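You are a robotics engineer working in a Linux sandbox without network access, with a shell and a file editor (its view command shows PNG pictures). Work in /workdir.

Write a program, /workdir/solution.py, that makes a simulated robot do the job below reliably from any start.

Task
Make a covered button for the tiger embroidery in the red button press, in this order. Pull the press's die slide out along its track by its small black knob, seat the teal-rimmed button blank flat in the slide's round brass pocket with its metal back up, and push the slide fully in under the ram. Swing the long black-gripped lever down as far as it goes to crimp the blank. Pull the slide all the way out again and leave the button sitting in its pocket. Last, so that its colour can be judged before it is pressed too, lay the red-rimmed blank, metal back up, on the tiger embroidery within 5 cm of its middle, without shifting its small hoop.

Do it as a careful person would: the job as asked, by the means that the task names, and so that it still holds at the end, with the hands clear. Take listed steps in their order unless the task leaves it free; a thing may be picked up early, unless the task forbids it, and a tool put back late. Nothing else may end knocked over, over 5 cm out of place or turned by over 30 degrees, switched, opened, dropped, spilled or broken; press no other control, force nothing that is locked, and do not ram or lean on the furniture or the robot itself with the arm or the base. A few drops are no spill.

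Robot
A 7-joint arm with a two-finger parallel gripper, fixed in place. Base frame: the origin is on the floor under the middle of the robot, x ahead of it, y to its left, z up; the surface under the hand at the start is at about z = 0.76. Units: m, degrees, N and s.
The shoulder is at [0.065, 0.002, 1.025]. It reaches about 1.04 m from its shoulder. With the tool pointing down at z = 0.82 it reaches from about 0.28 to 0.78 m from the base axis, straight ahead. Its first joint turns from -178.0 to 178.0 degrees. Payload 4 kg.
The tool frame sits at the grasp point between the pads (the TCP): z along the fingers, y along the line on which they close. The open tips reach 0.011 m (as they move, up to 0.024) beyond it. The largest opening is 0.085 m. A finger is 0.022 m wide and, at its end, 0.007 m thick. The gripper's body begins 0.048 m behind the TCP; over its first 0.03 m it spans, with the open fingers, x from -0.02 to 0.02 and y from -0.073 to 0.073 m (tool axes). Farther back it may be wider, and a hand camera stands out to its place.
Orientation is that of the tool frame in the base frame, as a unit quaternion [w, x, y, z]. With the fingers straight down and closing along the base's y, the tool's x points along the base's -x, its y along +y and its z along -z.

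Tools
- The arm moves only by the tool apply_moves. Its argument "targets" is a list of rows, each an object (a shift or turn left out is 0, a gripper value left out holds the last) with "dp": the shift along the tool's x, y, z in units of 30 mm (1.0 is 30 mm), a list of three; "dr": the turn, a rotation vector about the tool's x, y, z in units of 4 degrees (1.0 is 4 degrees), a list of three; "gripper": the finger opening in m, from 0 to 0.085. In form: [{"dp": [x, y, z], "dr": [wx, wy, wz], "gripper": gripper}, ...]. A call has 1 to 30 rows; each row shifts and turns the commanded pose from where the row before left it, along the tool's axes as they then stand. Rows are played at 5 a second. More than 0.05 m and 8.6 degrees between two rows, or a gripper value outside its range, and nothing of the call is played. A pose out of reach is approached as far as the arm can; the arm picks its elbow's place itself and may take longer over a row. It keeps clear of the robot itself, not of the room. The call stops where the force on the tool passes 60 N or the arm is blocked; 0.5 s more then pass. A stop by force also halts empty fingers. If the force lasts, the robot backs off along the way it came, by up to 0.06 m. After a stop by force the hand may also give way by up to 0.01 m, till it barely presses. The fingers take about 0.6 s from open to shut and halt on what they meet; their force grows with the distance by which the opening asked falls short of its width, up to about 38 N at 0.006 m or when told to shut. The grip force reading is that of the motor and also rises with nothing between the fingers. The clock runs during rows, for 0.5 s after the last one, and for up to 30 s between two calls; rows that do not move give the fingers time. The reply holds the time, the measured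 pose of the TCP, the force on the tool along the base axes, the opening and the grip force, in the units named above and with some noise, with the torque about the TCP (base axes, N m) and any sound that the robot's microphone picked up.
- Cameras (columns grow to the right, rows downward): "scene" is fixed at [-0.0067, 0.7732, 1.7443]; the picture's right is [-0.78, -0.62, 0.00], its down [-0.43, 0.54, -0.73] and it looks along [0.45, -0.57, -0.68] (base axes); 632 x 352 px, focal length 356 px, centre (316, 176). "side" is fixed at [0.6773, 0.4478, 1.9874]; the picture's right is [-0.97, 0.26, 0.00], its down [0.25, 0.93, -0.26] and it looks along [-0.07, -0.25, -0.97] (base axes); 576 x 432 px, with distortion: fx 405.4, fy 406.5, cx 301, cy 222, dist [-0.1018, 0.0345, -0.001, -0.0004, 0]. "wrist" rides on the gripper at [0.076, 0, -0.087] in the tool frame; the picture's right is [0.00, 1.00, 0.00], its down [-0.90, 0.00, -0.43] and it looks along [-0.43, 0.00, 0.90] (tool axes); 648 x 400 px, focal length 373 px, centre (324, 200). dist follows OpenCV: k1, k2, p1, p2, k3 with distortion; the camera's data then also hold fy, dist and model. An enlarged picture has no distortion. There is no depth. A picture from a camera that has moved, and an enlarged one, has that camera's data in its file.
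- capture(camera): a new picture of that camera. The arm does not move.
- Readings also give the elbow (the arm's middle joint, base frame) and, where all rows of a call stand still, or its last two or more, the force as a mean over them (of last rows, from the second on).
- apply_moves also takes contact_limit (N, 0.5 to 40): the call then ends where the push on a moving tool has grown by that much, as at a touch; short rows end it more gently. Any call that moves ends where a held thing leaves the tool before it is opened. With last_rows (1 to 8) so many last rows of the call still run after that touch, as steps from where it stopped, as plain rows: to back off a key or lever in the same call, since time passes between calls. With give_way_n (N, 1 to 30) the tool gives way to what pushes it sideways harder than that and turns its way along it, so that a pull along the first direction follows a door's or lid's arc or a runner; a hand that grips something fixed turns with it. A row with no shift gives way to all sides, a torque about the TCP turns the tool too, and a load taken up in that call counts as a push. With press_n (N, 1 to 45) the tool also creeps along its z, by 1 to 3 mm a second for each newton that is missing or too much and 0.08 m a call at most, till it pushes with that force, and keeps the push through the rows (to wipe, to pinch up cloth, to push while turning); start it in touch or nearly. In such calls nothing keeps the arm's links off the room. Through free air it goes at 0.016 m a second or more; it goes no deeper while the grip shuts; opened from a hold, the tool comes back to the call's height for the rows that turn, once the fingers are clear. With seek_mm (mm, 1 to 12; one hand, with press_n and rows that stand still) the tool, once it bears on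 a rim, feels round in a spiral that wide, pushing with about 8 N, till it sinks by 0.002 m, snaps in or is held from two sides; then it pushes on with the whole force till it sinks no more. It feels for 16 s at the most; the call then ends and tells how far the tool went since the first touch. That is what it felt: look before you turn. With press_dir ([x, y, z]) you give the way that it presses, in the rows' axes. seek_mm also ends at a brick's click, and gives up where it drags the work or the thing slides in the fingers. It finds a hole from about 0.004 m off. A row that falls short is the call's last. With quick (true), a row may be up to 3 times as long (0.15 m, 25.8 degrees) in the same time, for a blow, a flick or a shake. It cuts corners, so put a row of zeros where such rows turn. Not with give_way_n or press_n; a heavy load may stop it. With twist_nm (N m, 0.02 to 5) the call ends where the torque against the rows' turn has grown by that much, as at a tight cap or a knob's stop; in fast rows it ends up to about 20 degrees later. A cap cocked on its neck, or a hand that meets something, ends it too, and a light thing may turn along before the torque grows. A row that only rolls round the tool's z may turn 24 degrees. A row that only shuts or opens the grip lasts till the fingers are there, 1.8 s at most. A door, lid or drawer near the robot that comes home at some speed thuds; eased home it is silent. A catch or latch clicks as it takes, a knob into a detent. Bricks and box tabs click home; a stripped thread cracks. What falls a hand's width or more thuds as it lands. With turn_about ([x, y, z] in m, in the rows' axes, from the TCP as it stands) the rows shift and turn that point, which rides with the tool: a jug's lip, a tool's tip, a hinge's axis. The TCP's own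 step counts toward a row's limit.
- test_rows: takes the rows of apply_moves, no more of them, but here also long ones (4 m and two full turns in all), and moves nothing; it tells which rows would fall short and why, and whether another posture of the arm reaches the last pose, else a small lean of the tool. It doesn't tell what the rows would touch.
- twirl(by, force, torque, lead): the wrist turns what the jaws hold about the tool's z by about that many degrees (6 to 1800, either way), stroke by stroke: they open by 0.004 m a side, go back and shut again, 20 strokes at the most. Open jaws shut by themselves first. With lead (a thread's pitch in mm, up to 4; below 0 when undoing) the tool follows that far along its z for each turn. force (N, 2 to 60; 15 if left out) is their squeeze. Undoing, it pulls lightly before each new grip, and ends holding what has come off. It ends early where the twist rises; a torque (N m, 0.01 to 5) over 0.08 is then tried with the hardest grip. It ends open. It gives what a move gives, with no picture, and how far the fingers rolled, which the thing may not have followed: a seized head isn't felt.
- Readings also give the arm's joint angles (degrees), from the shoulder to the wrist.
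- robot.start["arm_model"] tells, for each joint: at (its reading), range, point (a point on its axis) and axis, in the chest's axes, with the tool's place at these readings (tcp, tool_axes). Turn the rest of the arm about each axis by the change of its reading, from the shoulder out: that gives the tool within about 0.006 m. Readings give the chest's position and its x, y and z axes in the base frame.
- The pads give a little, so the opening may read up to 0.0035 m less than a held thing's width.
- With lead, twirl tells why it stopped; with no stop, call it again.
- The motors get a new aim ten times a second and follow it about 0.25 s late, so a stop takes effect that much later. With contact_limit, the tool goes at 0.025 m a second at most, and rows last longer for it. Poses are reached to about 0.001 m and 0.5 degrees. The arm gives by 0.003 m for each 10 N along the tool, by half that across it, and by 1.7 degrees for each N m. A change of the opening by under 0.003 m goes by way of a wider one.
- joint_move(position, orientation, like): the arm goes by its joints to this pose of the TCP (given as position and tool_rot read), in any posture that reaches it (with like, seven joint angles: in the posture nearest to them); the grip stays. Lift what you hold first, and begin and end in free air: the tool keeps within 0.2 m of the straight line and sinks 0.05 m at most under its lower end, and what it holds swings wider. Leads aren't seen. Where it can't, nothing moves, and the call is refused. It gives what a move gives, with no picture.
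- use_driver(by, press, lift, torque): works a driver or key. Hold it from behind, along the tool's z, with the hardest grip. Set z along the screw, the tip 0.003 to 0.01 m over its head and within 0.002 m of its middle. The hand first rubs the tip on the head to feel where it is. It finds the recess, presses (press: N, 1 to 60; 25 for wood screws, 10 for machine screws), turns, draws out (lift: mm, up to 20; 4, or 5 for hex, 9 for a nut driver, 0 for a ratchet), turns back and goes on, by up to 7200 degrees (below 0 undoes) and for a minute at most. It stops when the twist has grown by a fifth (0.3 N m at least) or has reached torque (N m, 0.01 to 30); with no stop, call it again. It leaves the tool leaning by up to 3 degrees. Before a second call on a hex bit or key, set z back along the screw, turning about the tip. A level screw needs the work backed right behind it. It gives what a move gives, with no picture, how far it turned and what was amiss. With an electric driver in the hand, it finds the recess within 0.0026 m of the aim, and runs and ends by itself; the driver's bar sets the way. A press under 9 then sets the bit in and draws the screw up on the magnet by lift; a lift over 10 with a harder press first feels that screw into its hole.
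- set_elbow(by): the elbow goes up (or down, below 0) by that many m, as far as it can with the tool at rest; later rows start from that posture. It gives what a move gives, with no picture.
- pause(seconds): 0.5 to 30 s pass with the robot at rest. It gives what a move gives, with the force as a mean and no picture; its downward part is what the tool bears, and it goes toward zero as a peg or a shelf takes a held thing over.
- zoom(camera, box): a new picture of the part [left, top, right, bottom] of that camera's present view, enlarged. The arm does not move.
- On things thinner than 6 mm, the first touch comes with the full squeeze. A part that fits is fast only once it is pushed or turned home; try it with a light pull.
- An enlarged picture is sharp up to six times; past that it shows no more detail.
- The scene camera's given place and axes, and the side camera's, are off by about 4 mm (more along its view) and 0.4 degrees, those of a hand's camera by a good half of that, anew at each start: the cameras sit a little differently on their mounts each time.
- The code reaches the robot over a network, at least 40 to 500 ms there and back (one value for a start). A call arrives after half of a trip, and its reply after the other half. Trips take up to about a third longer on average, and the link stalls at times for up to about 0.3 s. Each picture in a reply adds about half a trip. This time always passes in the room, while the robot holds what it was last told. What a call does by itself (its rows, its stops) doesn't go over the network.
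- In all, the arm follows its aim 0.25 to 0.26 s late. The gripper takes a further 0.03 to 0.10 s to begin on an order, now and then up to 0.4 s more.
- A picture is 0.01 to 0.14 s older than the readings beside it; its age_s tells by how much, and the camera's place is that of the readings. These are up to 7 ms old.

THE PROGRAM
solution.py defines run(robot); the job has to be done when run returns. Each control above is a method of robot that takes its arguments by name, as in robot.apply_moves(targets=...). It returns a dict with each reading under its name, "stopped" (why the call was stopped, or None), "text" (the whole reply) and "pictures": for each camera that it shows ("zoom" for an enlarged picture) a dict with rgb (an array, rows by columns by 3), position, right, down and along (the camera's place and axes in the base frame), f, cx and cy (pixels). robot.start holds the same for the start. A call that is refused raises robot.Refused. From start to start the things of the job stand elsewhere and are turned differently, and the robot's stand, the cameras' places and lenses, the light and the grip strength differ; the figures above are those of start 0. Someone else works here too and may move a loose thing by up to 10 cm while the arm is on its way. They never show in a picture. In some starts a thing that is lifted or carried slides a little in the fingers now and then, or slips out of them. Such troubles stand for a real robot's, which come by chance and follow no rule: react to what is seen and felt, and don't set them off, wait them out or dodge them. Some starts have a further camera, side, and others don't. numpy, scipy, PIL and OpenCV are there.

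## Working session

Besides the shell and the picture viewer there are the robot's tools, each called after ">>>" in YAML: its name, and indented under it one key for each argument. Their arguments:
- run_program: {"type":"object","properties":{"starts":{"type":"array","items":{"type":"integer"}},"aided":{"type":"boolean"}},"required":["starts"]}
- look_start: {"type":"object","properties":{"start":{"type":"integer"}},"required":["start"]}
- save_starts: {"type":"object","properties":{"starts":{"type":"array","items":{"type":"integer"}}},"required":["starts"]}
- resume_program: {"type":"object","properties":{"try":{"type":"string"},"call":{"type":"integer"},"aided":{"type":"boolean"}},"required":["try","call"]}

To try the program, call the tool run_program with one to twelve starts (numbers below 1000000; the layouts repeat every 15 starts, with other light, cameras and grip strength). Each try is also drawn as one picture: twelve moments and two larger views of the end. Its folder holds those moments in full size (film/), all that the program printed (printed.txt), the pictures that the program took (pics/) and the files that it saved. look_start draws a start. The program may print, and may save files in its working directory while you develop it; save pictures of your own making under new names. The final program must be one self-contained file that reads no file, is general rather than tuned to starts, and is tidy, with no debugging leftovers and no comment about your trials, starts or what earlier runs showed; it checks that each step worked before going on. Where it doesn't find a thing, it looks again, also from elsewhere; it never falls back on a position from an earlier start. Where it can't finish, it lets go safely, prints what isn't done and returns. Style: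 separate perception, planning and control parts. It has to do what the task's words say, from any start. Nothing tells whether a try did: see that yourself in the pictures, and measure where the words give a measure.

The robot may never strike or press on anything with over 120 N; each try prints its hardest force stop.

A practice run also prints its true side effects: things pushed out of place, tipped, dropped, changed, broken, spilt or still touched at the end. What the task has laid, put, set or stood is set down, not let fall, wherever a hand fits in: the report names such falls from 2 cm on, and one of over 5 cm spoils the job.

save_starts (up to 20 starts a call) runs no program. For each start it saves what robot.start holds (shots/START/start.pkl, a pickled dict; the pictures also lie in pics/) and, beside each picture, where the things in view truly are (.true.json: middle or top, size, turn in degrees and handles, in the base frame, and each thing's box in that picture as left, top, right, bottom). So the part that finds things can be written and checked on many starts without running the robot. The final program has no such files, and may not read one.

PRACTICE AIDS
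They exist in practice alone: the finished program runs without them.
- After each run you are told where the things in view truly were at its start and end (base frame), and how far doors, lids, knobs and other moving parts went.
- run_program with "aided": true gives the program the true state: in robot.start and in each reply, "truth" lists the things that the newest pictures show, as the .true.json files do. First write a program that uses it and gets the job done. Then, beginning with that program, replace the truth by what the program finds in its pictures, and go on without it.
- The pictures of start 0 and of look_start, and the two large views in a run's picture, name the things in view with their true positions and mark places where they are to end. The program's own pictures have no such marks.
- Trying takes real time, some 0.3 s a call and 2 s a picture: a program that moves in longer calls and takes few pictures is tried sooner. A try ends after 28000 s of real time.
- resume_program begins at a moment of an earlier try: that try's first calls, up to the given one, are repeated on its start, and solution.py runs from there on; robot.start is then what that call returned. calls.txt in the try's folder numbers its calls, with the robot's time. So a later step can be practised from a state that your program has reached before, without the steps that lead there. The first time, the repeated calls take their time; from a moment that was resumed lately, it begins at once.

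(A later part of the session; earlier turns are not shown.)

View /workdir/pics/m_scene0.png

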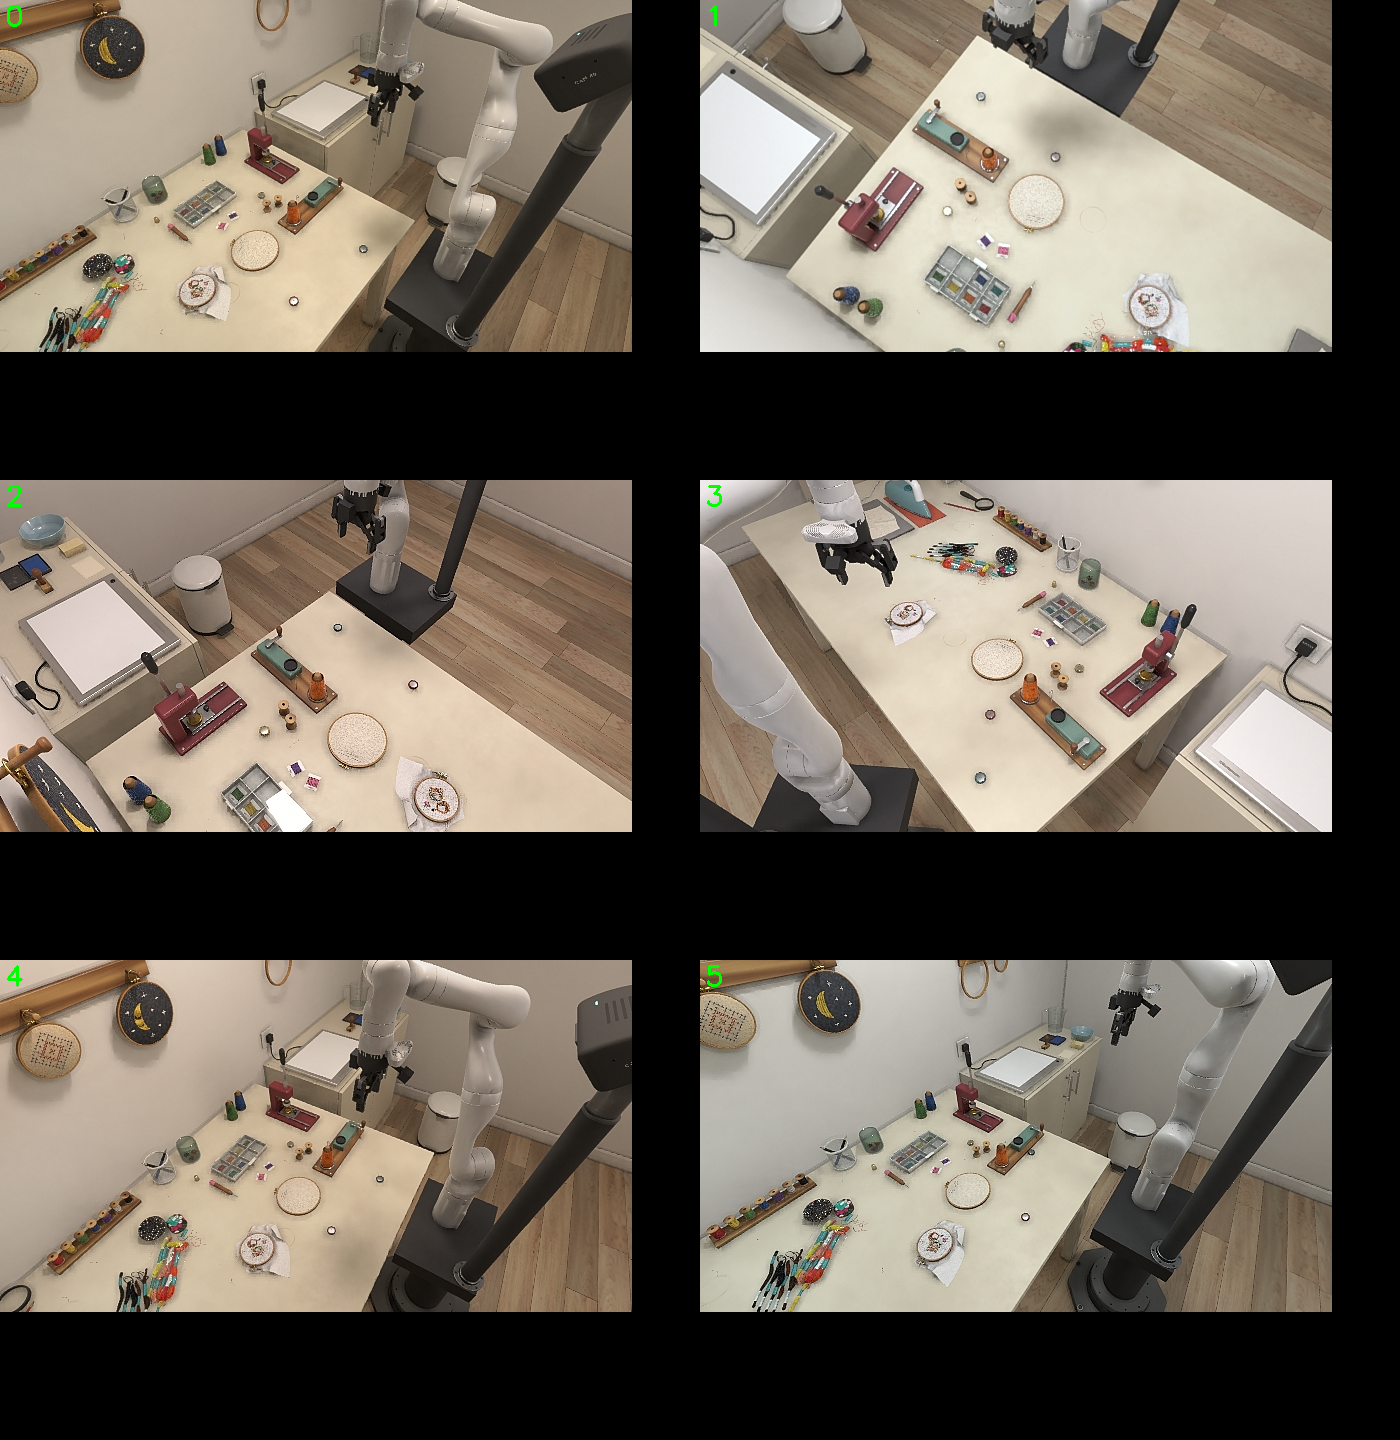

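View /workdir/pics/m_scene1.png

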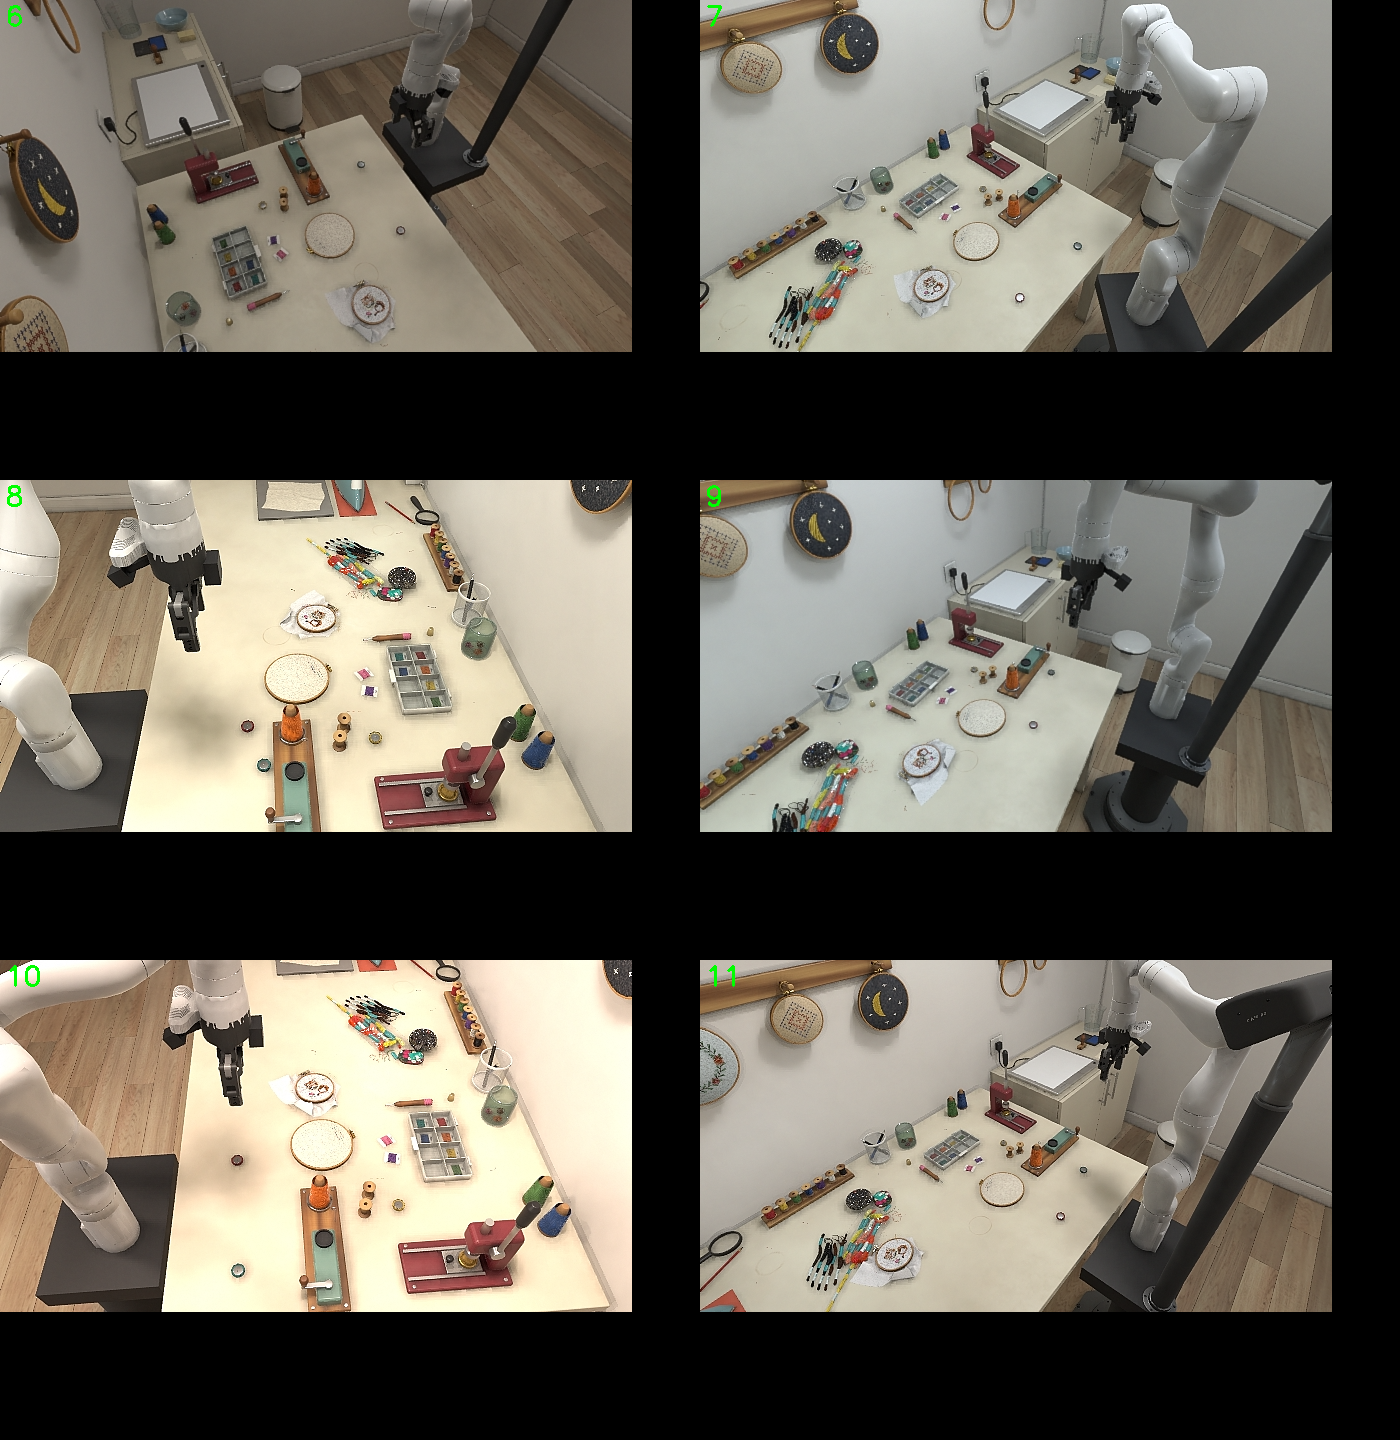

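View /workdir/pics/m_wrist0.png

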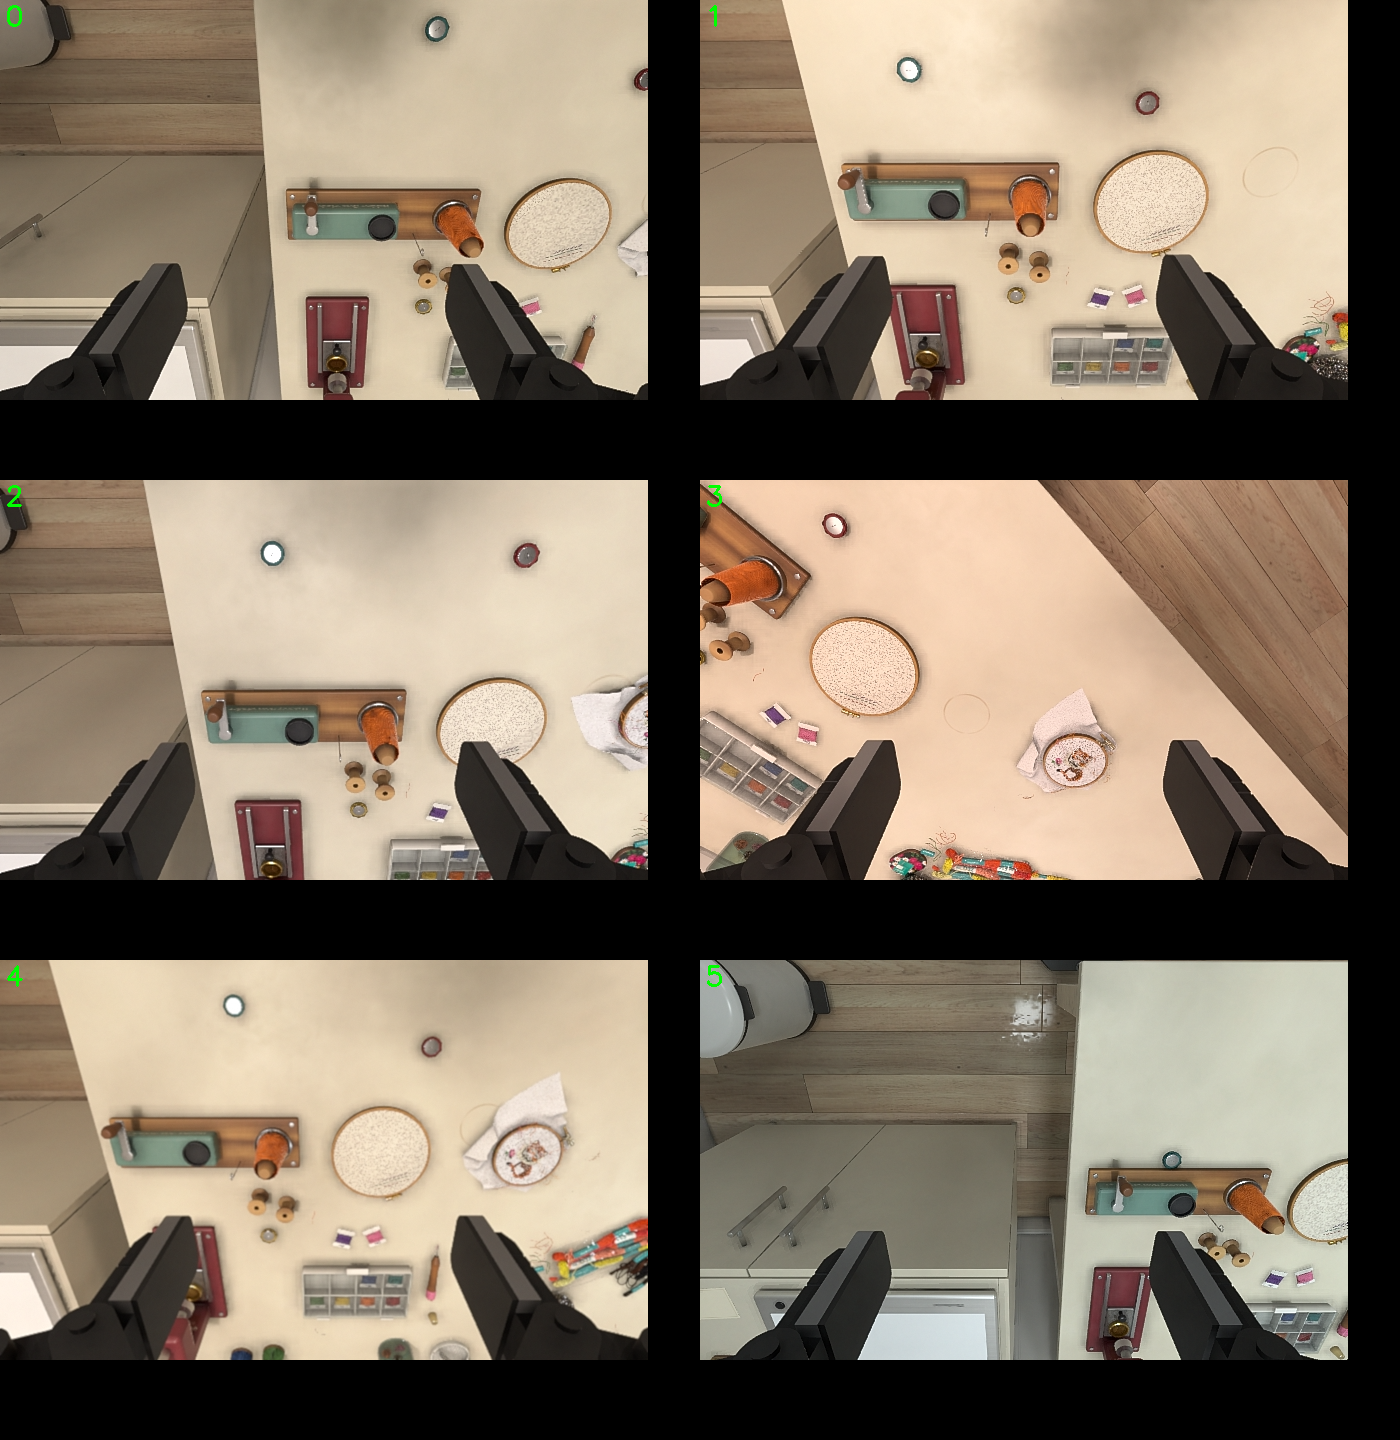

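```bash
cd /workdir; mkdir -p dev; cat > dev/lib.py <<'E'
import numpy as np, cv2, pickle
from scipy.spatial.transform import Rotation as Rot
def quat2R(q): return Rot.from_quat([q[1],q[2],q[3],q[0]]).as_matrix()
def R2quat(R):
    q=Rot.from_matrix(R).as_quat(); return [float(q[3]),float(q[0]),float(q[1]),float(q[2])]
def toolR(head,tilt=0,roll=0):
    R0=np.diag([-1.,1,-1])
    return Rot.from_euler('z',head,degrees=True).as_matrix()@Rot.from_euler('y',-tilt,degrees=True).as_matrix()@R0@Rot.from_euler('z',roll,degrees=True).as_matrix()
class Arm:
    def __init__(s,robot):
        s.r=robot; s.last=robot.start
    @property
    def p(s): return np.array(s.last['position'])
    @property
    def R(s): return quat2R(s.last['tool_rot'])
    def rows(s,poses,step=0.04,rstep=7,grip=None):
        p,R=s.p,s.R; rows=[]
        for p1,R1 in poses:
            p1=np.array(p1,float)
            rv=Rot.from_matrix(R.T@R1).as_rotvec()
            n=max(1,int(np.ceil(max(np.linalg.norm(p1-p)/step,np.degrees(np.linalg.norm(rv))/rstep))))
            d=(p1-p)/n; dR=Rot.from_rotvec(rv/n).as_matrix()
            for i in range(n):
                row={'dp':(R.T@d/0.03).tolist(),'dr':(np.degrees(rv/n)/4).tolist()}
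                if grip is not None: row['gripper']=grip
                rows.append(row); R=R@dR
            p=p1
        return rows
    def go(s,poses,step=0.04,rstep=7,grip=None,**kw):
        rows=s.rows(poses,step,rstep,grip)
        for i in range(0,len(rows),30):
            s.last=s.r.apply_moves(targets=rows[i:i+30],**kw)
            if s.last['stopped']: break
        e=s.p-np.array(poses[-1][0]); a=np.degrees(Rot.from_matrix(poses[-1][1].T@s.R).magnitude())
        print('go',np.round(poses[-1][0],4),'err',np.round(e*1000,1),round(a,2),'stop',s.last['stopped'],'F',s.last['ft_force'],'open',s.last['opening'],'q',s.last['joint angles'],'t',s.last['time'])
        return s.last
    def grip(s,w,n=1):
        s.last=s.r.apply_moves(targets=[{'gripper':w}]*n); print('grip',w,s.last['opening'],s.last['finger_force'],s.last['ft_force']); return s.last
E
cat > dev/e1.py <<'E'
def run(robot):
    a=Arm(robot)
    print(robot.start.keys())
    r=a.go([([0.55,0.01,1.05],toolR(0,0))]); print(r['text']); print(r.keys(), list(r['pictures']))
    r=a.go([([0.68,0.01,0.95],toolR(0,10))])
    r=robot.capture(camera='wrist'); print(r['text'])
    r=robot.zoom(camera='wrist',box=[216,100,432,300]); print(r['text'],{k:(v if k!='rgb' else v.shape) for k,v in r['pictures']['zoom'].items()})
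    r=a.go([([0.73,0.01,0.88],toolR(0,25))])
    robot.zoom(camera='wrist',box=[162,0,486,200])
    r=a.go([([0.70,0.01,0.95],toolR(0,40))])
    r=a.go([([0.70,0.01,1.05],toolR(0,20))])
    r=a.go([([0.76,0.16,1.0],toolR(-55,20))])
    r=a.go([([0.80,0.16,0.93],toolR(-65,25))])
    r=a.go([([0.70,0.01,1.05],toolR(0,20))])
    r=a.go([([0.76,-0.14,1.0],toolR(55,20))])
    r=a.go([([0.80,-0.15,0.93],toolR(65,25))])
    robot.zoom(camera='scene',box=[230,70,330,200])
    robot.zoom(camera='side',box=[155,140,265,240])
E
cat dev/lib.py dev/e1.py > solution.py
```

```text
(no output)
```

>>> run_program:
  starts: [0]
  aided: true

```text
start 0: the program ran to its end; ended at 17 s after 15 calls; force stops 0; side effects: press lever was not taken as far as it goes; picture: runs/002_start0/film.png
truly, at the start (base frame, m): die slide middle [0.849, 0.01, 0.78], slid to 0.0 (shut 0.0, open 0.08); button blank middle [0.306, 0.126, 0.767], turned 133.0 degrees; press die top [0.86, 0.01, 0.784], turned -90.0 degrees; press lever middle [0.887, -0.024, 0.984], turned to -0.0 degrees (shut 0.0, open 90.0); button blank middle [0.365, 0.408, 0.767], turned 71.0 degrees; tiger embroidery hoop middle [0.613, 0.565, 0.767], turned 10.0 degrees; winder crank middle [0.534, -0.03, 0.823], turned to 0.0 degrees (shut 0.0, open 360.0); winder chuck middle [0.565, 0.07, 0.806], turned to 0.0 degrees (shut 0.0, open 360.0)
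truly, at the end (base frame, m): die slide middle [0.849, 0.01, 0.78], slid to 0.0 (shut 0.0, open 0.08); button blank middle [0.306, 0.126, 0.767], turned 133.0 degrees; press die top [0.86, 0.01, 0.784], turned -90.0 degrees; press lever middle [0.887, -0.024, 0.984], turned to -0.0 degrees (shut 0.0, open 90.0); button blank middle [0.365, 0.408, 0.767], turned 71.0 degrees; tiger embroidery hoop middle [0.613, 0.565, 0.767], turned 10.0 degrees; press ram middle [0.86, 0.01, 0.874], slid to 0.0 (shut -0.001, open 0.031); winder crank middle [0.534, -0.03, 0.823], turned to 0.0 degrees (shut 0.0, open 360.0); winder chuck middle [0.565, 0.07, 0.806], turned to 0.0 degrees (shut 0.0, open 360.0); empty spool middle [0.665, 0.15, 0.78], turned -90.0 degrees; button blank middle [0.745, 0.16, 0.767], turned -10.0 degrees; empty spool middle [0.68, 0.195, 0.78], turned -90.0 degrees; floss cone middle [0.565, 0.18, 0.824], turned -90.0 degrees; floss bobbin middle [0.902, 0.245, 0.767], turned -87.0 degrees; floss cone middle [1.07, 0.08, 0.808], turned -90.0 degrees; floss bobbin middle [0.755, 0.295, 0.763], turned -105.0 degrees
truly, parts that move: die slide slides from 0 (shut) to 80 (open) mm: 0 at the start, 0 to 0 on the way, 0 at the end; press lever turns from 0 (shut) to 90 (open) degrees: -0 at the start, -0 to -0 on the way, -0 at the end; winder crank turns from 0 (shut) to 360 (open) degrees: 0 at the start, 0 to 0 on the way, 0 at the end; winder chuck turns from 0 (shut) to 360 (open) degrees: 0 at the start, 0 to 0 on the way, 0 at the end; press ram slides from -1 (shut) to 31 (open) mm: 0 at the start, 0 to 0 on the way, 0 at the end
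angles', 'elbow', 'chest position', 'chest axes', 'truth', 'pictures', 'arm_model'])
go [0.55 0.01 1.05] err [ 0.4 -0.1  2.7] 0.23 stop None F [0.4, 1.0, 0.0] open 0.0851 q [141.7, -44.4, 99.1, 74.1, 43.8, 95.3, 145.8] t 1.8
time: 1.8
position: [0.5504, 0.0099, 1.0527]
tool_rot: [-0.002, 0.0, 1.0, 0.0]
ft_force: [0.4, 1.0, 0.0]
moment: [-0.05, 0.03, 0.05]
opening: 0.0851
finger_force: 0.1
joint angles: [141.7, -44.4, 99.1, 74.1, 43.8, 95.3, 145.8]
elbow: [0.2946, -0.1699, 1.3284]
joints allow a turn about the tool's z of: [350.0, -40.0]
chest position: [0.0001, -0.0001, 1.0248]
chest axes: [[1.0, 0.0, 0.0], [0.0, 1.0, 0.0], [0.0, 0.0, 1.0]]
dict_keys(['stopped', 'text', 'time', 'position', 'tool_rot', 'ft_force', 'moment', 'opening', 'finger_force', 'joint angles', 'elbow', "joints allow a turn about the tool's z of", 'chest position', 'chest axes', 'truth', 'pictures']) []
go [0.68 0.01 0.95] err [-0.4 -0.1 -4.1] 0.35 stop None F [0.2, 0.0, 0.5] open 0.0851 q [149.1, -56.9, 106.9, 70.1, 58.7, 79.2, 146.1] t 3.6
taken
2.00 times; it has an f, cx and cy of its own {'position': array([0.5892, 0.0094, 1.0194]), 'right': array([-2.1e-03,  1.0e+00,  9.0e-04]), 'down': array([0.8131, 0.0012, 0.5822]), 'along': array([ 0.5822,  0.0019, -0.8131]), 'f': 745.5, 'cx': 324.0, 'cy': 200.0, 'age_s': 0.038, 'rgb': (400, 648, 3)}
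go [0.73 0.01 0.88] err [0.1 0.  3.4] 0.24 stop None F [-1.4, -0.3, -0.8] open 0.0851 q [146.7, -58.9, 113.0, 84.3, 74.6, 55.3, 132.0] t 5.5
go [0.7  0.01 0.95] err [-0.3  0.4  0.3] 0.29 stop None F [-0.7, 0.0, -0.2] open 0.0851 q [138.6, -46.9, 111.9, 103.7, 90.8, 42.1, 109.5] t 7.2
go [0.7  0.01 1.05] err [ 0.7  0.3 -3.4] 0.5 stop None F [0.2, -0.1, -0.3] open 0.0851 q [146.7, -50.1, 101.1, 68.0, 60.0, 78.8, 147.0] t 8.7
go [0.76 0.16 1.  ] err [-17.1 -46.   15.2] 15.97 stop None F [-0.1, -0.2, 0.4] open 0.0851 q [175.3, -63.7, 95.2, 43.3, 87.6, 101.0, 105.0] t 10.9
go [0.8  0.16 0.93] err [-57.1 -45.8  84. ] 25.93 stop None F [0.9, 0.3, -0.1] open 0.0851 q [175.4, -64.6, 92.9, 43.4, 90.0, 102.1, 104.4] t 11.9
go [0.7  0.01 1.05] err [-1.6  2.1 -1.9] 0.27 stop None F [-0.7, 1.2, -0.3] open 0.0851 q [147.9, -62.6, 77.7, 67.9, 81.4, 95.3, 140.5] t 14.0
go [ 0.76 -0.14  1.  ] err [-33.8  88.7  27.4] 31.87 stop None F [0.3, 0.1, -0.7] open 0.0851 q [144.4, -71.3, 68.0, 58.9, 86.1, 98.1, 175.4] t 15.6
go [ 0.8  -0.15  0.93] err [-73.4  98.3  98.5] 42.42 stop None F [1.2, -0.5, -0.2] open 0.0851 q [144.4, -71.1, 68.1, 58.9, 86.1, 98.2, 175.2] t 16.5
```

```bash
cd /workdir; ls runs/002_start0 runs/002_start0/pics runs/002_start0/film; cat runs/002_start0/calls.txt | cut -c1-200
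```

```text
runs/002_start0:
calls.txt
film
film.png
pics
printed.txt
solution.py

runs/002_start0/film:
00_0s.png
01_0s.png
02_6s.png
03_6s.png
04_6s.png
05_11s.png
06_11s.png
07_17s.png
08_17s.png
09_17s.png
10_17s.png
11_17s.png

runs/002_start0/pics:
000_scene.json
000_scene.png
000_side.json
000_side.png
000_wrist.json
000_wrist.png
003_wrist.json
003_wrist.png
004_zoom.json
004_zoom.png
007_zoom.json
007_zoom.png
017_zoom.json
017_zoom.png
018_zoom.json
018_zoom.png
1 1.8 s apply_moves
2 3.6 s apply_moves
3 3.8 s capture
4 4.1 s zoom
5 5.5 s apply_moves
6 5.7 s zoom
7 7.2 s apply_moves
8 8.7 s apply_moves
9 10.9 s apply_moves
10 11.9 s apply_moves
11 14.0 s apply_moves
12 15.6 s apply_moves
13 16.5 s apply_moves
14 16.7 s zoom
15 17.0 s zoom
```

View /workdir/runs/002_start0/film.png

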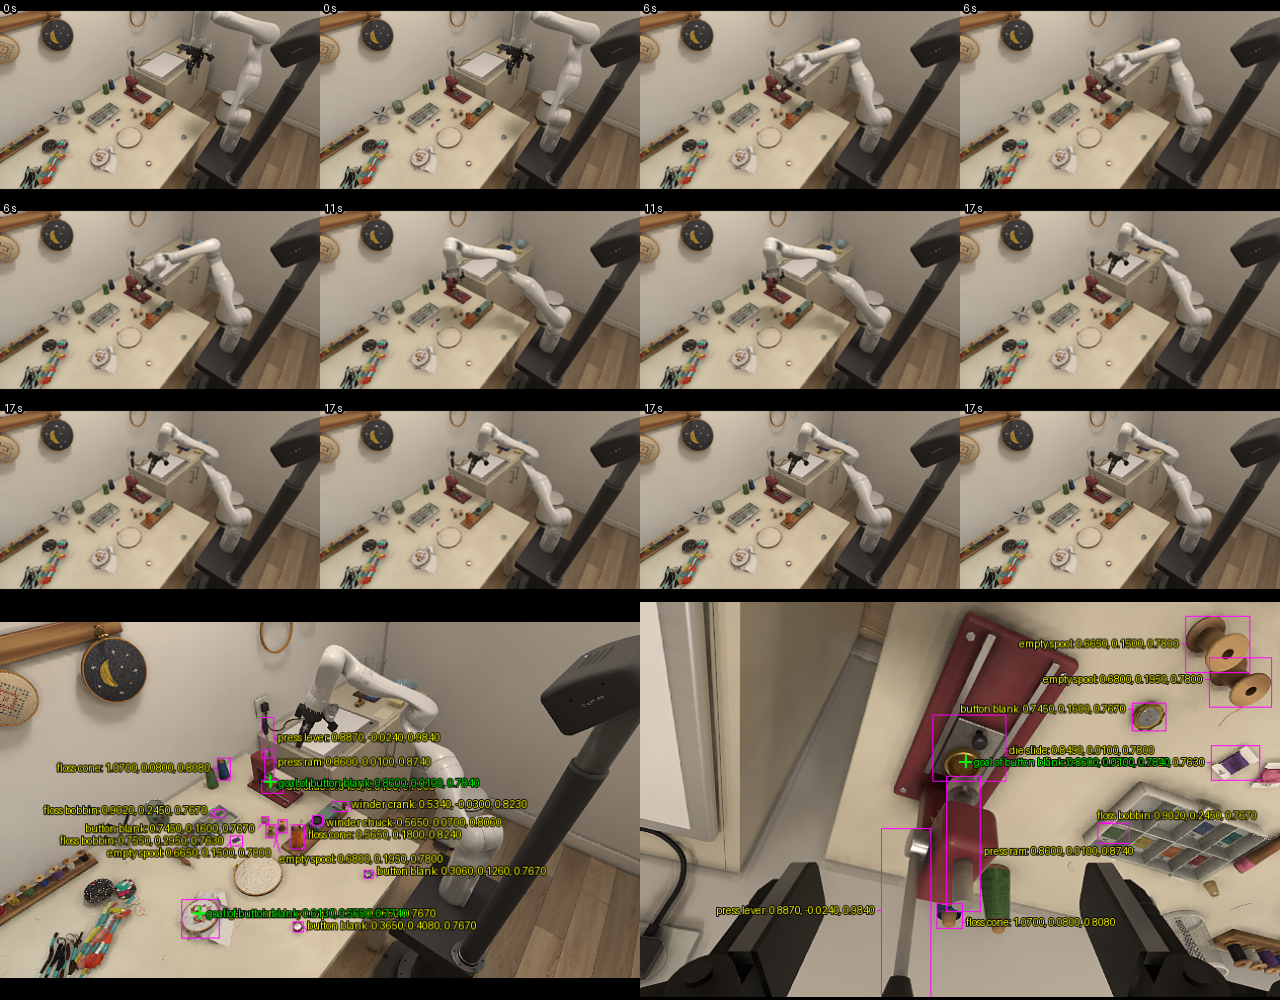

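```bash
cd /workdir; python3 -c "
import cv2,numpy as np
fs=['003_wrist','007_zoom','017_zoom','018_zoom']
ims=[]
for f in fs:
    im=cv2.imread(f'runs/002_start0/pics/{f}.png'); print(im.shape)
    c=np.zeros((440,650,3),np.uint8); c[:im.shape[0],:im.shape[1]]=im[:440,:650]; ims.append(c)
cv2.imwrite('pics/a.png',np.vstack([np.hstack(ims[:2]),np.hstack(ims[2:])]))
"; cat runs/002_start0/pics/017_zoom.json
```

```text
(400, 648, 3)
(400, 648, 3)
(352, 632, 3)
(435, 576, 3)
{"position": [-0.0067, 0.7732, 1.7443], "right": [-0.783, -0.622, 0.0], "down": [-0.4256, 0.5358, -0.7292], "along": [0.4536, -0.571, -0.6843], "f": 964.2, "cx": 413.5, "cy": 287.0, "age_s": 0.014}
```

View /workdir/pics/a.png

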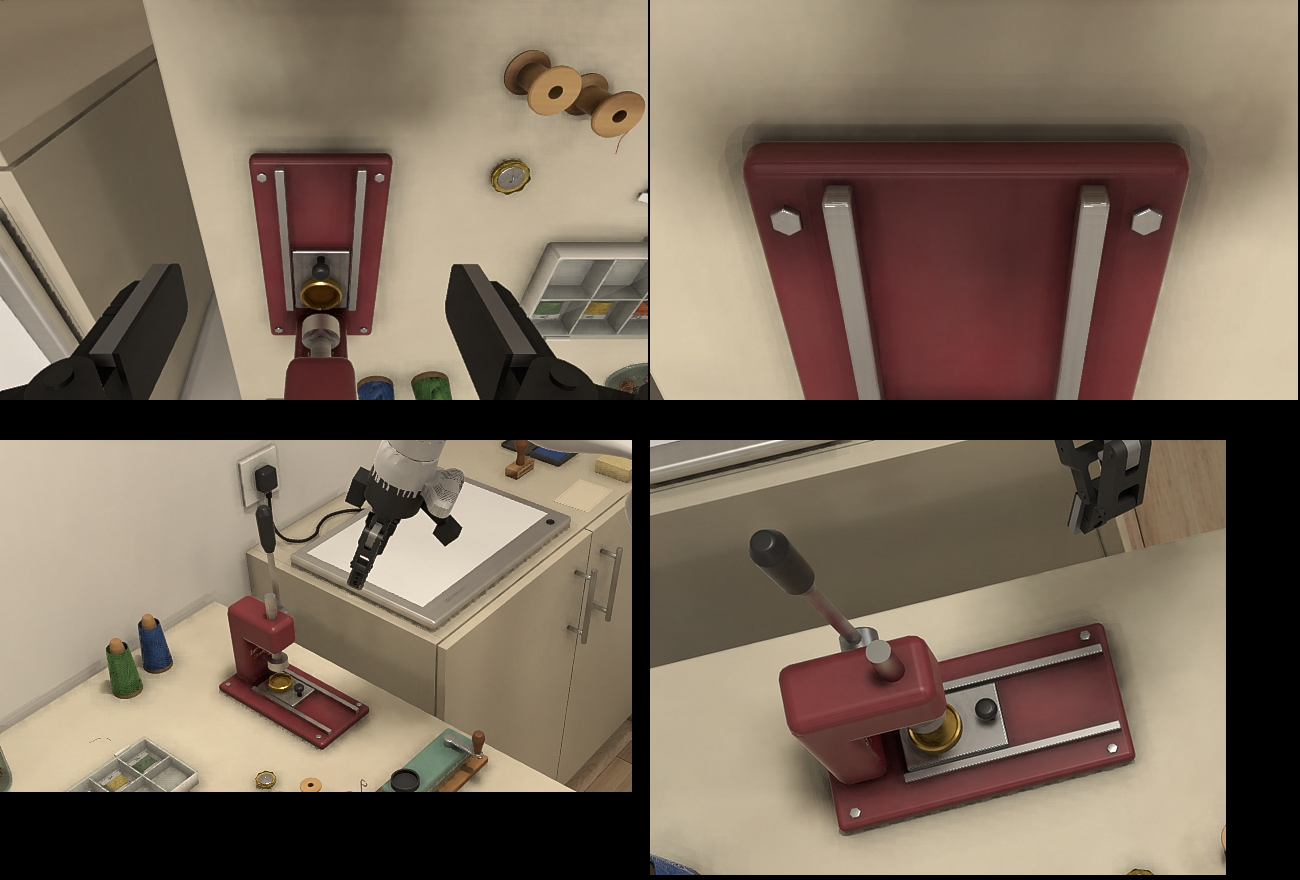

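```bash
cd /workdir; cat > dev/kin.py <<'E'
import numpy as np, pickle
from scipy.spatial.transform import Rotation as Rot
class Kin:
    def __init__(s,start):
        m=start['arm_model']; s.at=np.array(m['at']); s.rng=np.array(m['range'])
        s.pt=np.array(m['point'])+start['chest position']; s.ax=np.array(m['axis']); s.ax/=np.linalg.norm(s.ax,axis=1)[:,None]
        s.tcp=np.array(m['tcp'])+start['chest position']; s.Rt=Rot.from_matrix(np.array(m['tool_axes']).T).as_matrix()
        s.K=[np.array([[0,-a[2],a[1]],[a[2],0,-a[0]],[-a[1],a[0],0]]) for a in s.ax]
    def fk(s,q):
        R=np.eye(3); t=np.zeros(3); P=[];A=[]
        for i in range(7):
            P.append(R@s.pt[i]+t); A.append(R@s.ax[i])
            a=np.radians(q[i]-s.at[i]); Ri=np.eye(3)+np.sin(a)*s.K[i]+(1-np.cos(a))*s.K[i]@s.K[i]
            t=t+R@(s.pt[i]-Ri@s.pt[i]); R=R@Ri
        return R@s.tcp+t,R@s.Rt,np.array(P),np.array(A)
    def ik(s,p,R,q0,margin=3,it=100):
        q=np.array(q0,float)
        for k in range(it):
            pc,Rc,P,A=s.fk(q)
            e=np.r_[p-pc,0.3*Rot.from_matrix(R@Rc.T).as_rotvec()]
            if np.linalg.norm(e)<2e-4: return q
            J=np.vstack([np.cross(A,pc-P).T,0.3*A.T])
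            free=np.ones(7,bool)
            for _ in range(3):
                Jf=J*free; dq=np.degrees(Jf.T@np.linalg.solve(Jf@Jf.T+1e-4*np.eye(6),e))
                dq*=min(1,15/max(1e-9,np.abs(dq).max()))
                bad=((q+dq<s.rng[:,0]+margin)|(q+dq>s.rng[:,1]-margin))&free
                if not bad.any(): break
                free&=~bad
            q=np.clip(q+dq,s.rng[:,0]+margin,s.rng[:,1]-margin)
        return None
E
cat > dev/t1.py <<'E'
import sys; sys.path.insert(0,'dev')
from kin import *; from lib import *
d=pickle.load(open('shots/0/start.pkl','rb')); k=Kin(d)
p,R,P,A=k.fk(np.zeros(7)); print(np.round(p,4),np.round(R,3),np.round(P,4),np.round(A,3),sep='\n')
print(k.fk([146.7, -58.9, 113.0, 84.3, 74.6, 55.3, 132.0])[0])
for s in (3,6,7):
    d2=pickle.load(open(f'shots/{s}/start.pkl','rb')); print(k.fk(d2['joint angles'])[0],d2['position'], d2['arm_model']['range'])
rng=np.random.default_rng(0)
for name,pt,head in [('knob0',[0.82,0.01,0.798],0),('knob3',[0.445,-0.714,0.798],-45),('die3',[0.417,-0.685,0.785],-45),('die0',[0.78,0.01,0.785],0),('lever3',[0.471,-0.787,1.035],-45)]:
    for tilt in (0,5,10,15,20,30,40,60):
        sols=[]
        for i in range(12):
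            az=np.degrees(np.arctan2(pt[1],pt[0]))
            q0=np.array([az,50,0,50,0,60,170*rng.choice([-1,1])])+rng.normal(0,25,7)*[1,.3,1,.3,1,.3,.3]
            q=k.ik(np.array(pt),toolR(head,tilt),np.clip(q0,k.rng[:,0]+4,k.rng[:,1]-4),it=50)
            if q is not None: sols.append(q)
        print(name,tilt,len(sols),np.round(sols[0]) if sols else '')
E
python3 dev/t1.py
```

```text
[6.0100e-02 1.3000e-03 2.0694e+00]
[[-1. -0.  0.]
 [ 0. -1. -0.]
 [ 0. -0.  1.]]
[[ 6.0100e-02 -1.0000e-04  8.9640e-01]
 [ 6.0100e-02 -5.4000e-03  1.0248e+00]
 [ 6.0100e-02 -1.1900e-02  1.2351e+00]
 [ 6.0100e-02 -5.5000e-03  1.4456e+00]
 [ 6.0100e-02  9.0000e-04  1.6541e+00]
 [ 6.0100e-02  1.1000e-03  1.7599e+00]
 [ 6.0100e-02  1.2000e-03  1.9273e+00]]
[[ 0.  0.  1.]
 [-0.  1.  0.]
 [ 0.  0. -1.]
 [-0.  1.  0.]
 [ 0.  0. -1.]
 [-0.  1.  0.]
 [-0.  0. -1.]]
[0.73030119 0.01006345 0.88360297]
[ 0.37008805 -0.06779434  1.18907531] [0.37, -0.0678, 1.1892] [[-175.0, 175.0], [-126.0, 126.0], [-175.0, 175.0], [2.0, 145.0], [-175.0, 175.0], [-117.0, 117.0], [-175.0, 175.0]]
[0.38728668 0.2474601  1.15109465] [0.3871, 0.2477, 1.151] [[-175.0, 175.0], [-126.0, 126.0], [-175.0, 175.0], [2.0, 145.0], [-175.0, 175.0], [-117.0, 117.0], [-175.0, 175.0]]
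[ 0.11064566 -0.35992082  1.15085648] [0.1108, -0.3596, 1.1508] [[-175.0, 175.0], [-126.0, 126.0], [-175.0, 175.0], [2.0, 145.0], [-175.0, 175.0], [-117.0, 117.0], [-175.0, 175.0]]
knob0 0 0 
knob0 5 0 
knob0 10 12 [   8.   72.   34.   31.  -34.   72. -171.]
knob0 15 12 [   7.   66.   21.   44.  -23.   58. -171.]
knob0 20 12 [ -5.  63. -15.  53.  18.  45. 170.]
knob0 30 12 [ -2.  57.  -7.  69.  14.  24. 169.]
knob0 40 12 [   3.   55.    4.   82.  -31.    4. -152.]
knob0 60 12 [ 17.  62.  26.  97.  13. -37. 148.]
knob3 0 0 
knob3 5 0 
knob3 10 0 
knob3 15 0 
knob3 20 7 [ -61.   73.   13.   29.  -22.   61. -154.]
knob3 30 12 [ -69.   65.   -9.   51.   -5.   36. -155.]
knob3 40 12 [-85.  70. -44.  64.  54.  23. 170.]
knob3 60 12 [ -87.   70.  -34.   80.   21.  -17. -158.]
die3 0 0 
die3 5 0 
die3 10 8 [ -60.   76.   25.   21.  -28.   75. -156.]
die3 15 5 [ -70.   71.  -21.   36.   17.   60. -166.]
die3 20 9 [ -55.   67.   30.   49.  -43.   54. -140.]
die3 30 12 [ -74.   62.  -15.   63.    3.   28. -158.]
die3 40 12 [ -75.   60.  -13.   75.  -32.   11. -123.]
die3 60 12 [-101.   81.  -58.   88.  -16.  -22.  -99.]
die0 0 12 [   9.   78.   51.   22.  -50.   88. -171.]
die0 5 12 [   9.   70.   31.   39.  -31.   72. -170.]
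die0 10 12 [  16.   68.   45.   51.  -47.   65. -160.]
die0 15 12 [ -5.  61. -13.  58.  16.  47. 170.]
die0 20 12 [ -4.  58. -10.  67.  15.  37. 169.]
die0 30 12 [   6.   54.   10.   81.  -23.   17. -162.]
die0 40 12 [  2.  53.   2.  91.  11.  -4. 167.]
die0 60 12 [  -3.   60.   -7.  104.   -4.  -44. -172.]
lever3 0 0 
lever3 5 0 
lever3 10 0 
lever3 15 0 
lever3 20 0 
lever3 30 0 
lever3 40 0 
lever3 60 12 [ -80.   56.  -27.   53.  -12.   20. -140.]
```

```bash
cd /workdir; cat >> dev/lib.py <<'E'
def jmove(a,k,p,R,like):
    q=k.ik(np.array(p,float),R,like)
    print('ik',None if q is None else np.round(q))
    try:
        a.last=a.r.joint_move(position=list(map(float,p)),orientation=R2quat(R),like=[float(x) for x in (q if q is not None else like)])
    except a.r.Refused as e:
        print('refused',e); return
    print('jm',p,'err',np.round((a.p-p)*1000,1),a.last['stopped'],a.last['joint angles'],a.last['time'])
def zoom_at(robot,a,pt,z):
    R=a.R; c=a.p+R@np.array([0.076,0,-0.087]); d=R.T@(np.array(pt)-c)
    al=d@[-0.4306,0,0.9026]; u=324+372.8*d[1]/al; v=200+372.8*(d@[-0.9026,0,-0.4306])/al
    w,h=324/z,200/z; u=np.clip(u,w,648-w); v=np.clip(v,h,400-h)
    return robot.zoom(camera='wrist',box=[int(u-w),int(v-h),int(u+w),int(v+h)])
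E
cat > dev/e2.py <<'E'
def run(robot):
    a=Arm(robot); k=Kin(robot.start)
    jmove(a,k,[0.55,0.01,1.1],toolR(0,10),[20,20,30,80,-20,70,-150])
    for i in range(2):
        r=robot.pause(seconds=0.5); print(r['position'],r['tool_rot'])
    a.go([([0.68,0.01,0.95],toolR(0,10))])
    for i in range(3):
        r=robot.pause(seconds=0.5); print(r['position'],r['tool_rot'])
    for i in range(3):
        r=robot.apply_moves(targets=[{}]); print(r['position'],r['tool_rot'])
    a.last=r
    print(robot.test_rows(targets=[{'dp':[-8,0,0]}]))
    for p,R in [([0.74,0.01,0.90],toolR(0,20)),([0.77,0.01,0.86],toolR(0,35)),([0.76,0.08,0.87],toolR(-30,35)),([0.76,0.08,0.95],toolR(-30,40)),([0.70,0.01,1.0],toolR(0,55)),([0.72,0.01,1.05],toolR(0,30))]:
        a.go([(p,R)]); a.last=robot.pause(seconds=1); print(a.p)
        robot.capture(camera='wrist')
        if p[2]<0.92: zoom_at(robot,a,[0.845,0.01,0.79],3)
    a.go([([0.5,0.1,1.05],toolR(0,10))])
    a.go([([0.365,0.408,0.95],toolR(20,15))])
    for p,R in [([0.365,0.408,0.83],toolR(20,0)),([0.355,0.404,0.80],toolR(20,20))]:
        a.go([(p,R)]); a.last=robot.pause(seconds=1); print(a.p)
        robot.capture(camera='wrist')
        zoom_at(robot,a,[0.365,0.408,0.77],4)
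    a.go([([0.365,0.408,0.95],toolR(20,15))])
    a.go([([0.58,0.55,0.90],toolR(20,5))]); a.last=robot.pause(seconds=1)
    robot.capture(camera='wrist')
E
cat dev/kin.py dev/lib.py dev/e2.py > solution.py
```

```text
(no output)
```

>>> run_program:
  starts: [0]

```text
start 0: the program ran to its end; ended at 70 s after 46 calls; force stops 0; side effects: press lever was not taken as far as it goes; picture: runs/003_start0/film.png
truly, at the start (base frame, m): die slide middle [0.849, 0.01, 0.78], slid to 0.0 (shut 0.0, open 0.08); button blank middle [0.306, 0.126, 0.767], turned 133.0 degrees; press die top [0.86, 0.01, 0.784], turned -90.0 degrees; press lever middle [0.887, -0.024, 0.984], turned to -0.0 degrees (shut 0.0, open 90.0); button blank middle [0.365, 0.408, 0.767], turned 71.0 degrees; tiger embroidery hoop middle [0.613, 0.565, 0.767], turned 10.0 degrees; winder crank middle [0.534, -0.03, 0.823], turned to 0.0 degrees (shut 0.0, open 360.0); winder chuck middle [0.565, 0.07, 0.806], turned to 0.0 degrees (shut 0.0, open 360.0)
truly, at the end (base frame, m): die slide middle [0.849, 0.01, 0.78], slid to 0.0 (shut 0.0, open 0.08); button blank middle [0.306, 0.126, 0.767], turned 133.0 degrees; press die top [0.86, 0.01, 0.784], turned -90.0 degrees; press lever middle [0.887, -0.024, 0.984], turned to -0.0 degrees (shut 0.0, open 90.0); button blank middle [0.365, 0.408, 0.767], turned 71.0 degrees; tiger embroidery hoop middle [0.613, 0.565, 0.767], turned 10.0 degrees; parked thread middle [0.57, 0.539, 0.773]; parked thread middle [0.573, 0.537, 0.773]; parked thread middle [0.569, 0.553, 0.772]; parked thread middle [0.582, 0.535, 0.773]; linen cloth middle [0.586, 0.533, 0.764]; hoop thumb screw middle [0.58, 0.617, 0.769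], turned to -0.0 degrees (shut -360.0, open 360.0); parked thread middle [0.599, 0.606, 0.771]; parked thread middle [0.628, 0.599, 0.772]; practice hoop middle [0.59, 0.352, 0.765], turned -70.0 degrees; parked thread middle [0.642, 0.601, 0.77]
truly, parts that move: die slide slides from 0 (shut) to 80 (open) mm: 0 at the start, 0 to 0 on the way, 0 at the end; press lever turns from 0 (shut) to 90 (open) degrees: -0 at the start, -0 to -0 on the way, -0 at the end; winder crank turns from 0 (shut) to 360 (open) degrees: 0 at the start, 0 to 0 on the way, 0 at the end; winder chuck turns from 0 (shut) to 360 (open) degrees: 0 at the start, 0 to 0 on the way, 0 at the end; press ram slides from -1 (shut) to 31 (open) mm: 0 at the start, 0 to 0 on the way, 0 at the end; bobbin box lid turns from 0 (shut) to 100 (open) degrees: -0 at the start, -0 to -0 on the way, -0 at the end; hoop thumb screw turns from -360 (shut) to 360 (open) degrees: -0 at the start, -0 to -0 on the way, -0 at the end
]
[0.6816, 0.0106, 0.9525] [0.087, 0.0, 0.996, 0.0]
[0.6816, 0.0106, 0.9525] [0.087, 0.0, 0.996, 0.0]
[0.6816, 0.0106, 0.9525] [0.087, 0.0, 0.996, 0.0]
[0.6816, 0.0106, 0.9525] [0.087, 0.0, 0.996, 0.0]
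{'stopped': None, 'text': 'would fall short: row 1 (row 1: joint 7 at its end (1 is at the shoulder); short by 0.118 m and 0.0 degrees; no clear posture reaches the last pose from here)', 'would fall short': 'row 1 (row 1: joint 7 at its end (1 is at the shoulder); short by 0.118 m and 0.0 degrees; no clear posture reaches the last pose from here)', 'pictures': {}}
go [0.74 0.01 0.9 ] err [-1.   0.3 -1.8] 0.36 stop None F [-0.2, -0.6, 0.3] open 0.0851 q [15.6, 45.6, 28.8, 73.3, -29.2, 47.3, -161.3] t 28.8
[0.7391 0.0107 0.8982]
go [0.77 0.01 0.86] err [-0.4 -0.5  0.3] 0.34 stop None F [0.7, -1.9, -0.2] open 0.0851 q [11.3, 45.5, 17.4, 87.1, -38.9, 16.6, -148.6] t 32.5
[0.7702 0.0083 0.86  ]
go [0.76 0.08 0.87] err [ 0.  -5.3 -0.9] 3.11 stop None F [0.2, -0.6, 0.1] open 0.0851 q [50.7, 81.4, 97.4, 80.7, -85.4, 63.7, -175.4] t 37.4
[0.76   0.0743 0.8692]
go [0.76 0.08 0.95] err [ -0.1  -5.9 -76.1] 5.8 stop None F [-1.3, -0.1, -0.7] open 0.0851 q [50.4, 82.7, 100.2, 80.5, -87.1, 66.3, -175.4] t 40.6
[0.7599 0.0745 0.874 ]
go [0.7  0.01 1.  ] err [ 1.   1.1 -1.2] 0.56 stop None F [-0.3, 0.0, 0.2] open 0.0851 q [48.6, 78.8, 112.0, 114.8, -121.5, 83.0, -112.8] t 44.7
[0.701  0.0112 0.9988]
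go [0.72 0.01 1.05] err [ 1.8 -0.5  1.3] 0.26 stop None F [0.0, -0.6, 1.2] open 0.0851 q [36.9, 66.8, 113.3, 76.4, -92.7, 95.5, -137.4] t 48.3
[0.7219 0.0099 1.0511]
go [0.5  0.1  1.05] err [-2.  -1.8 -0.1] 0.27 stop None F [0.9, -0.5, -0.5] open 0.0851 q [64.1, 54.6, 114.8, 93.8, -57.9, 100.2, -137.7] t 52.4
go [0.365 0.408 0.95 ] err [-0.1  1.9 -0.5] 0.37 stop None F [-1.1, -0.5, 0.0] open 0.0851 q [101.0, 73.4, 115.1, 97.4, -75.1, 97.9, -157.2] t 55.6
go [0.365 0.408 0.83 ] err [ 0.7 -0.4  0.5] 0.25 stop None F [0.5, -0.8, -0.4] open 0.0851 q [92.5, 80.3, 101.0, 92.6, -79.8, 100.3, -158.2] t 57.7
[0.3657 0.4076 0.8306]
go [0.355 0.404 0.8  ] err [-1.2 -0.6  1.2] 0.48 stop None F [1.1, 0.2, -0.6] open 0.0851 q [106.7, 88.6, 104.7, 113.4, -91.9, 85.6, -153.1] t 61.4
[0.3537 0.4033 0.801 ]
go [0.365 0.408 0.95 ] err [-2.7 -1.  -0.4] 0.31 stop None F [0.0, 0.0, 0.0] open 0.0851 q [102.0, 73.2, 115.0, 98.4, -74.4, 96.8, -157.2] t 66.0
go [0.58 0.55 0.9 ] err [-89.6 -56.6  20.3] 4.33 stop None F [0.2, -0.3, -0.8] open 0.0851 q [77.9, 77.0, 108.3, 60.4, -88.2, 102.7, -175.2] t 68.0
```

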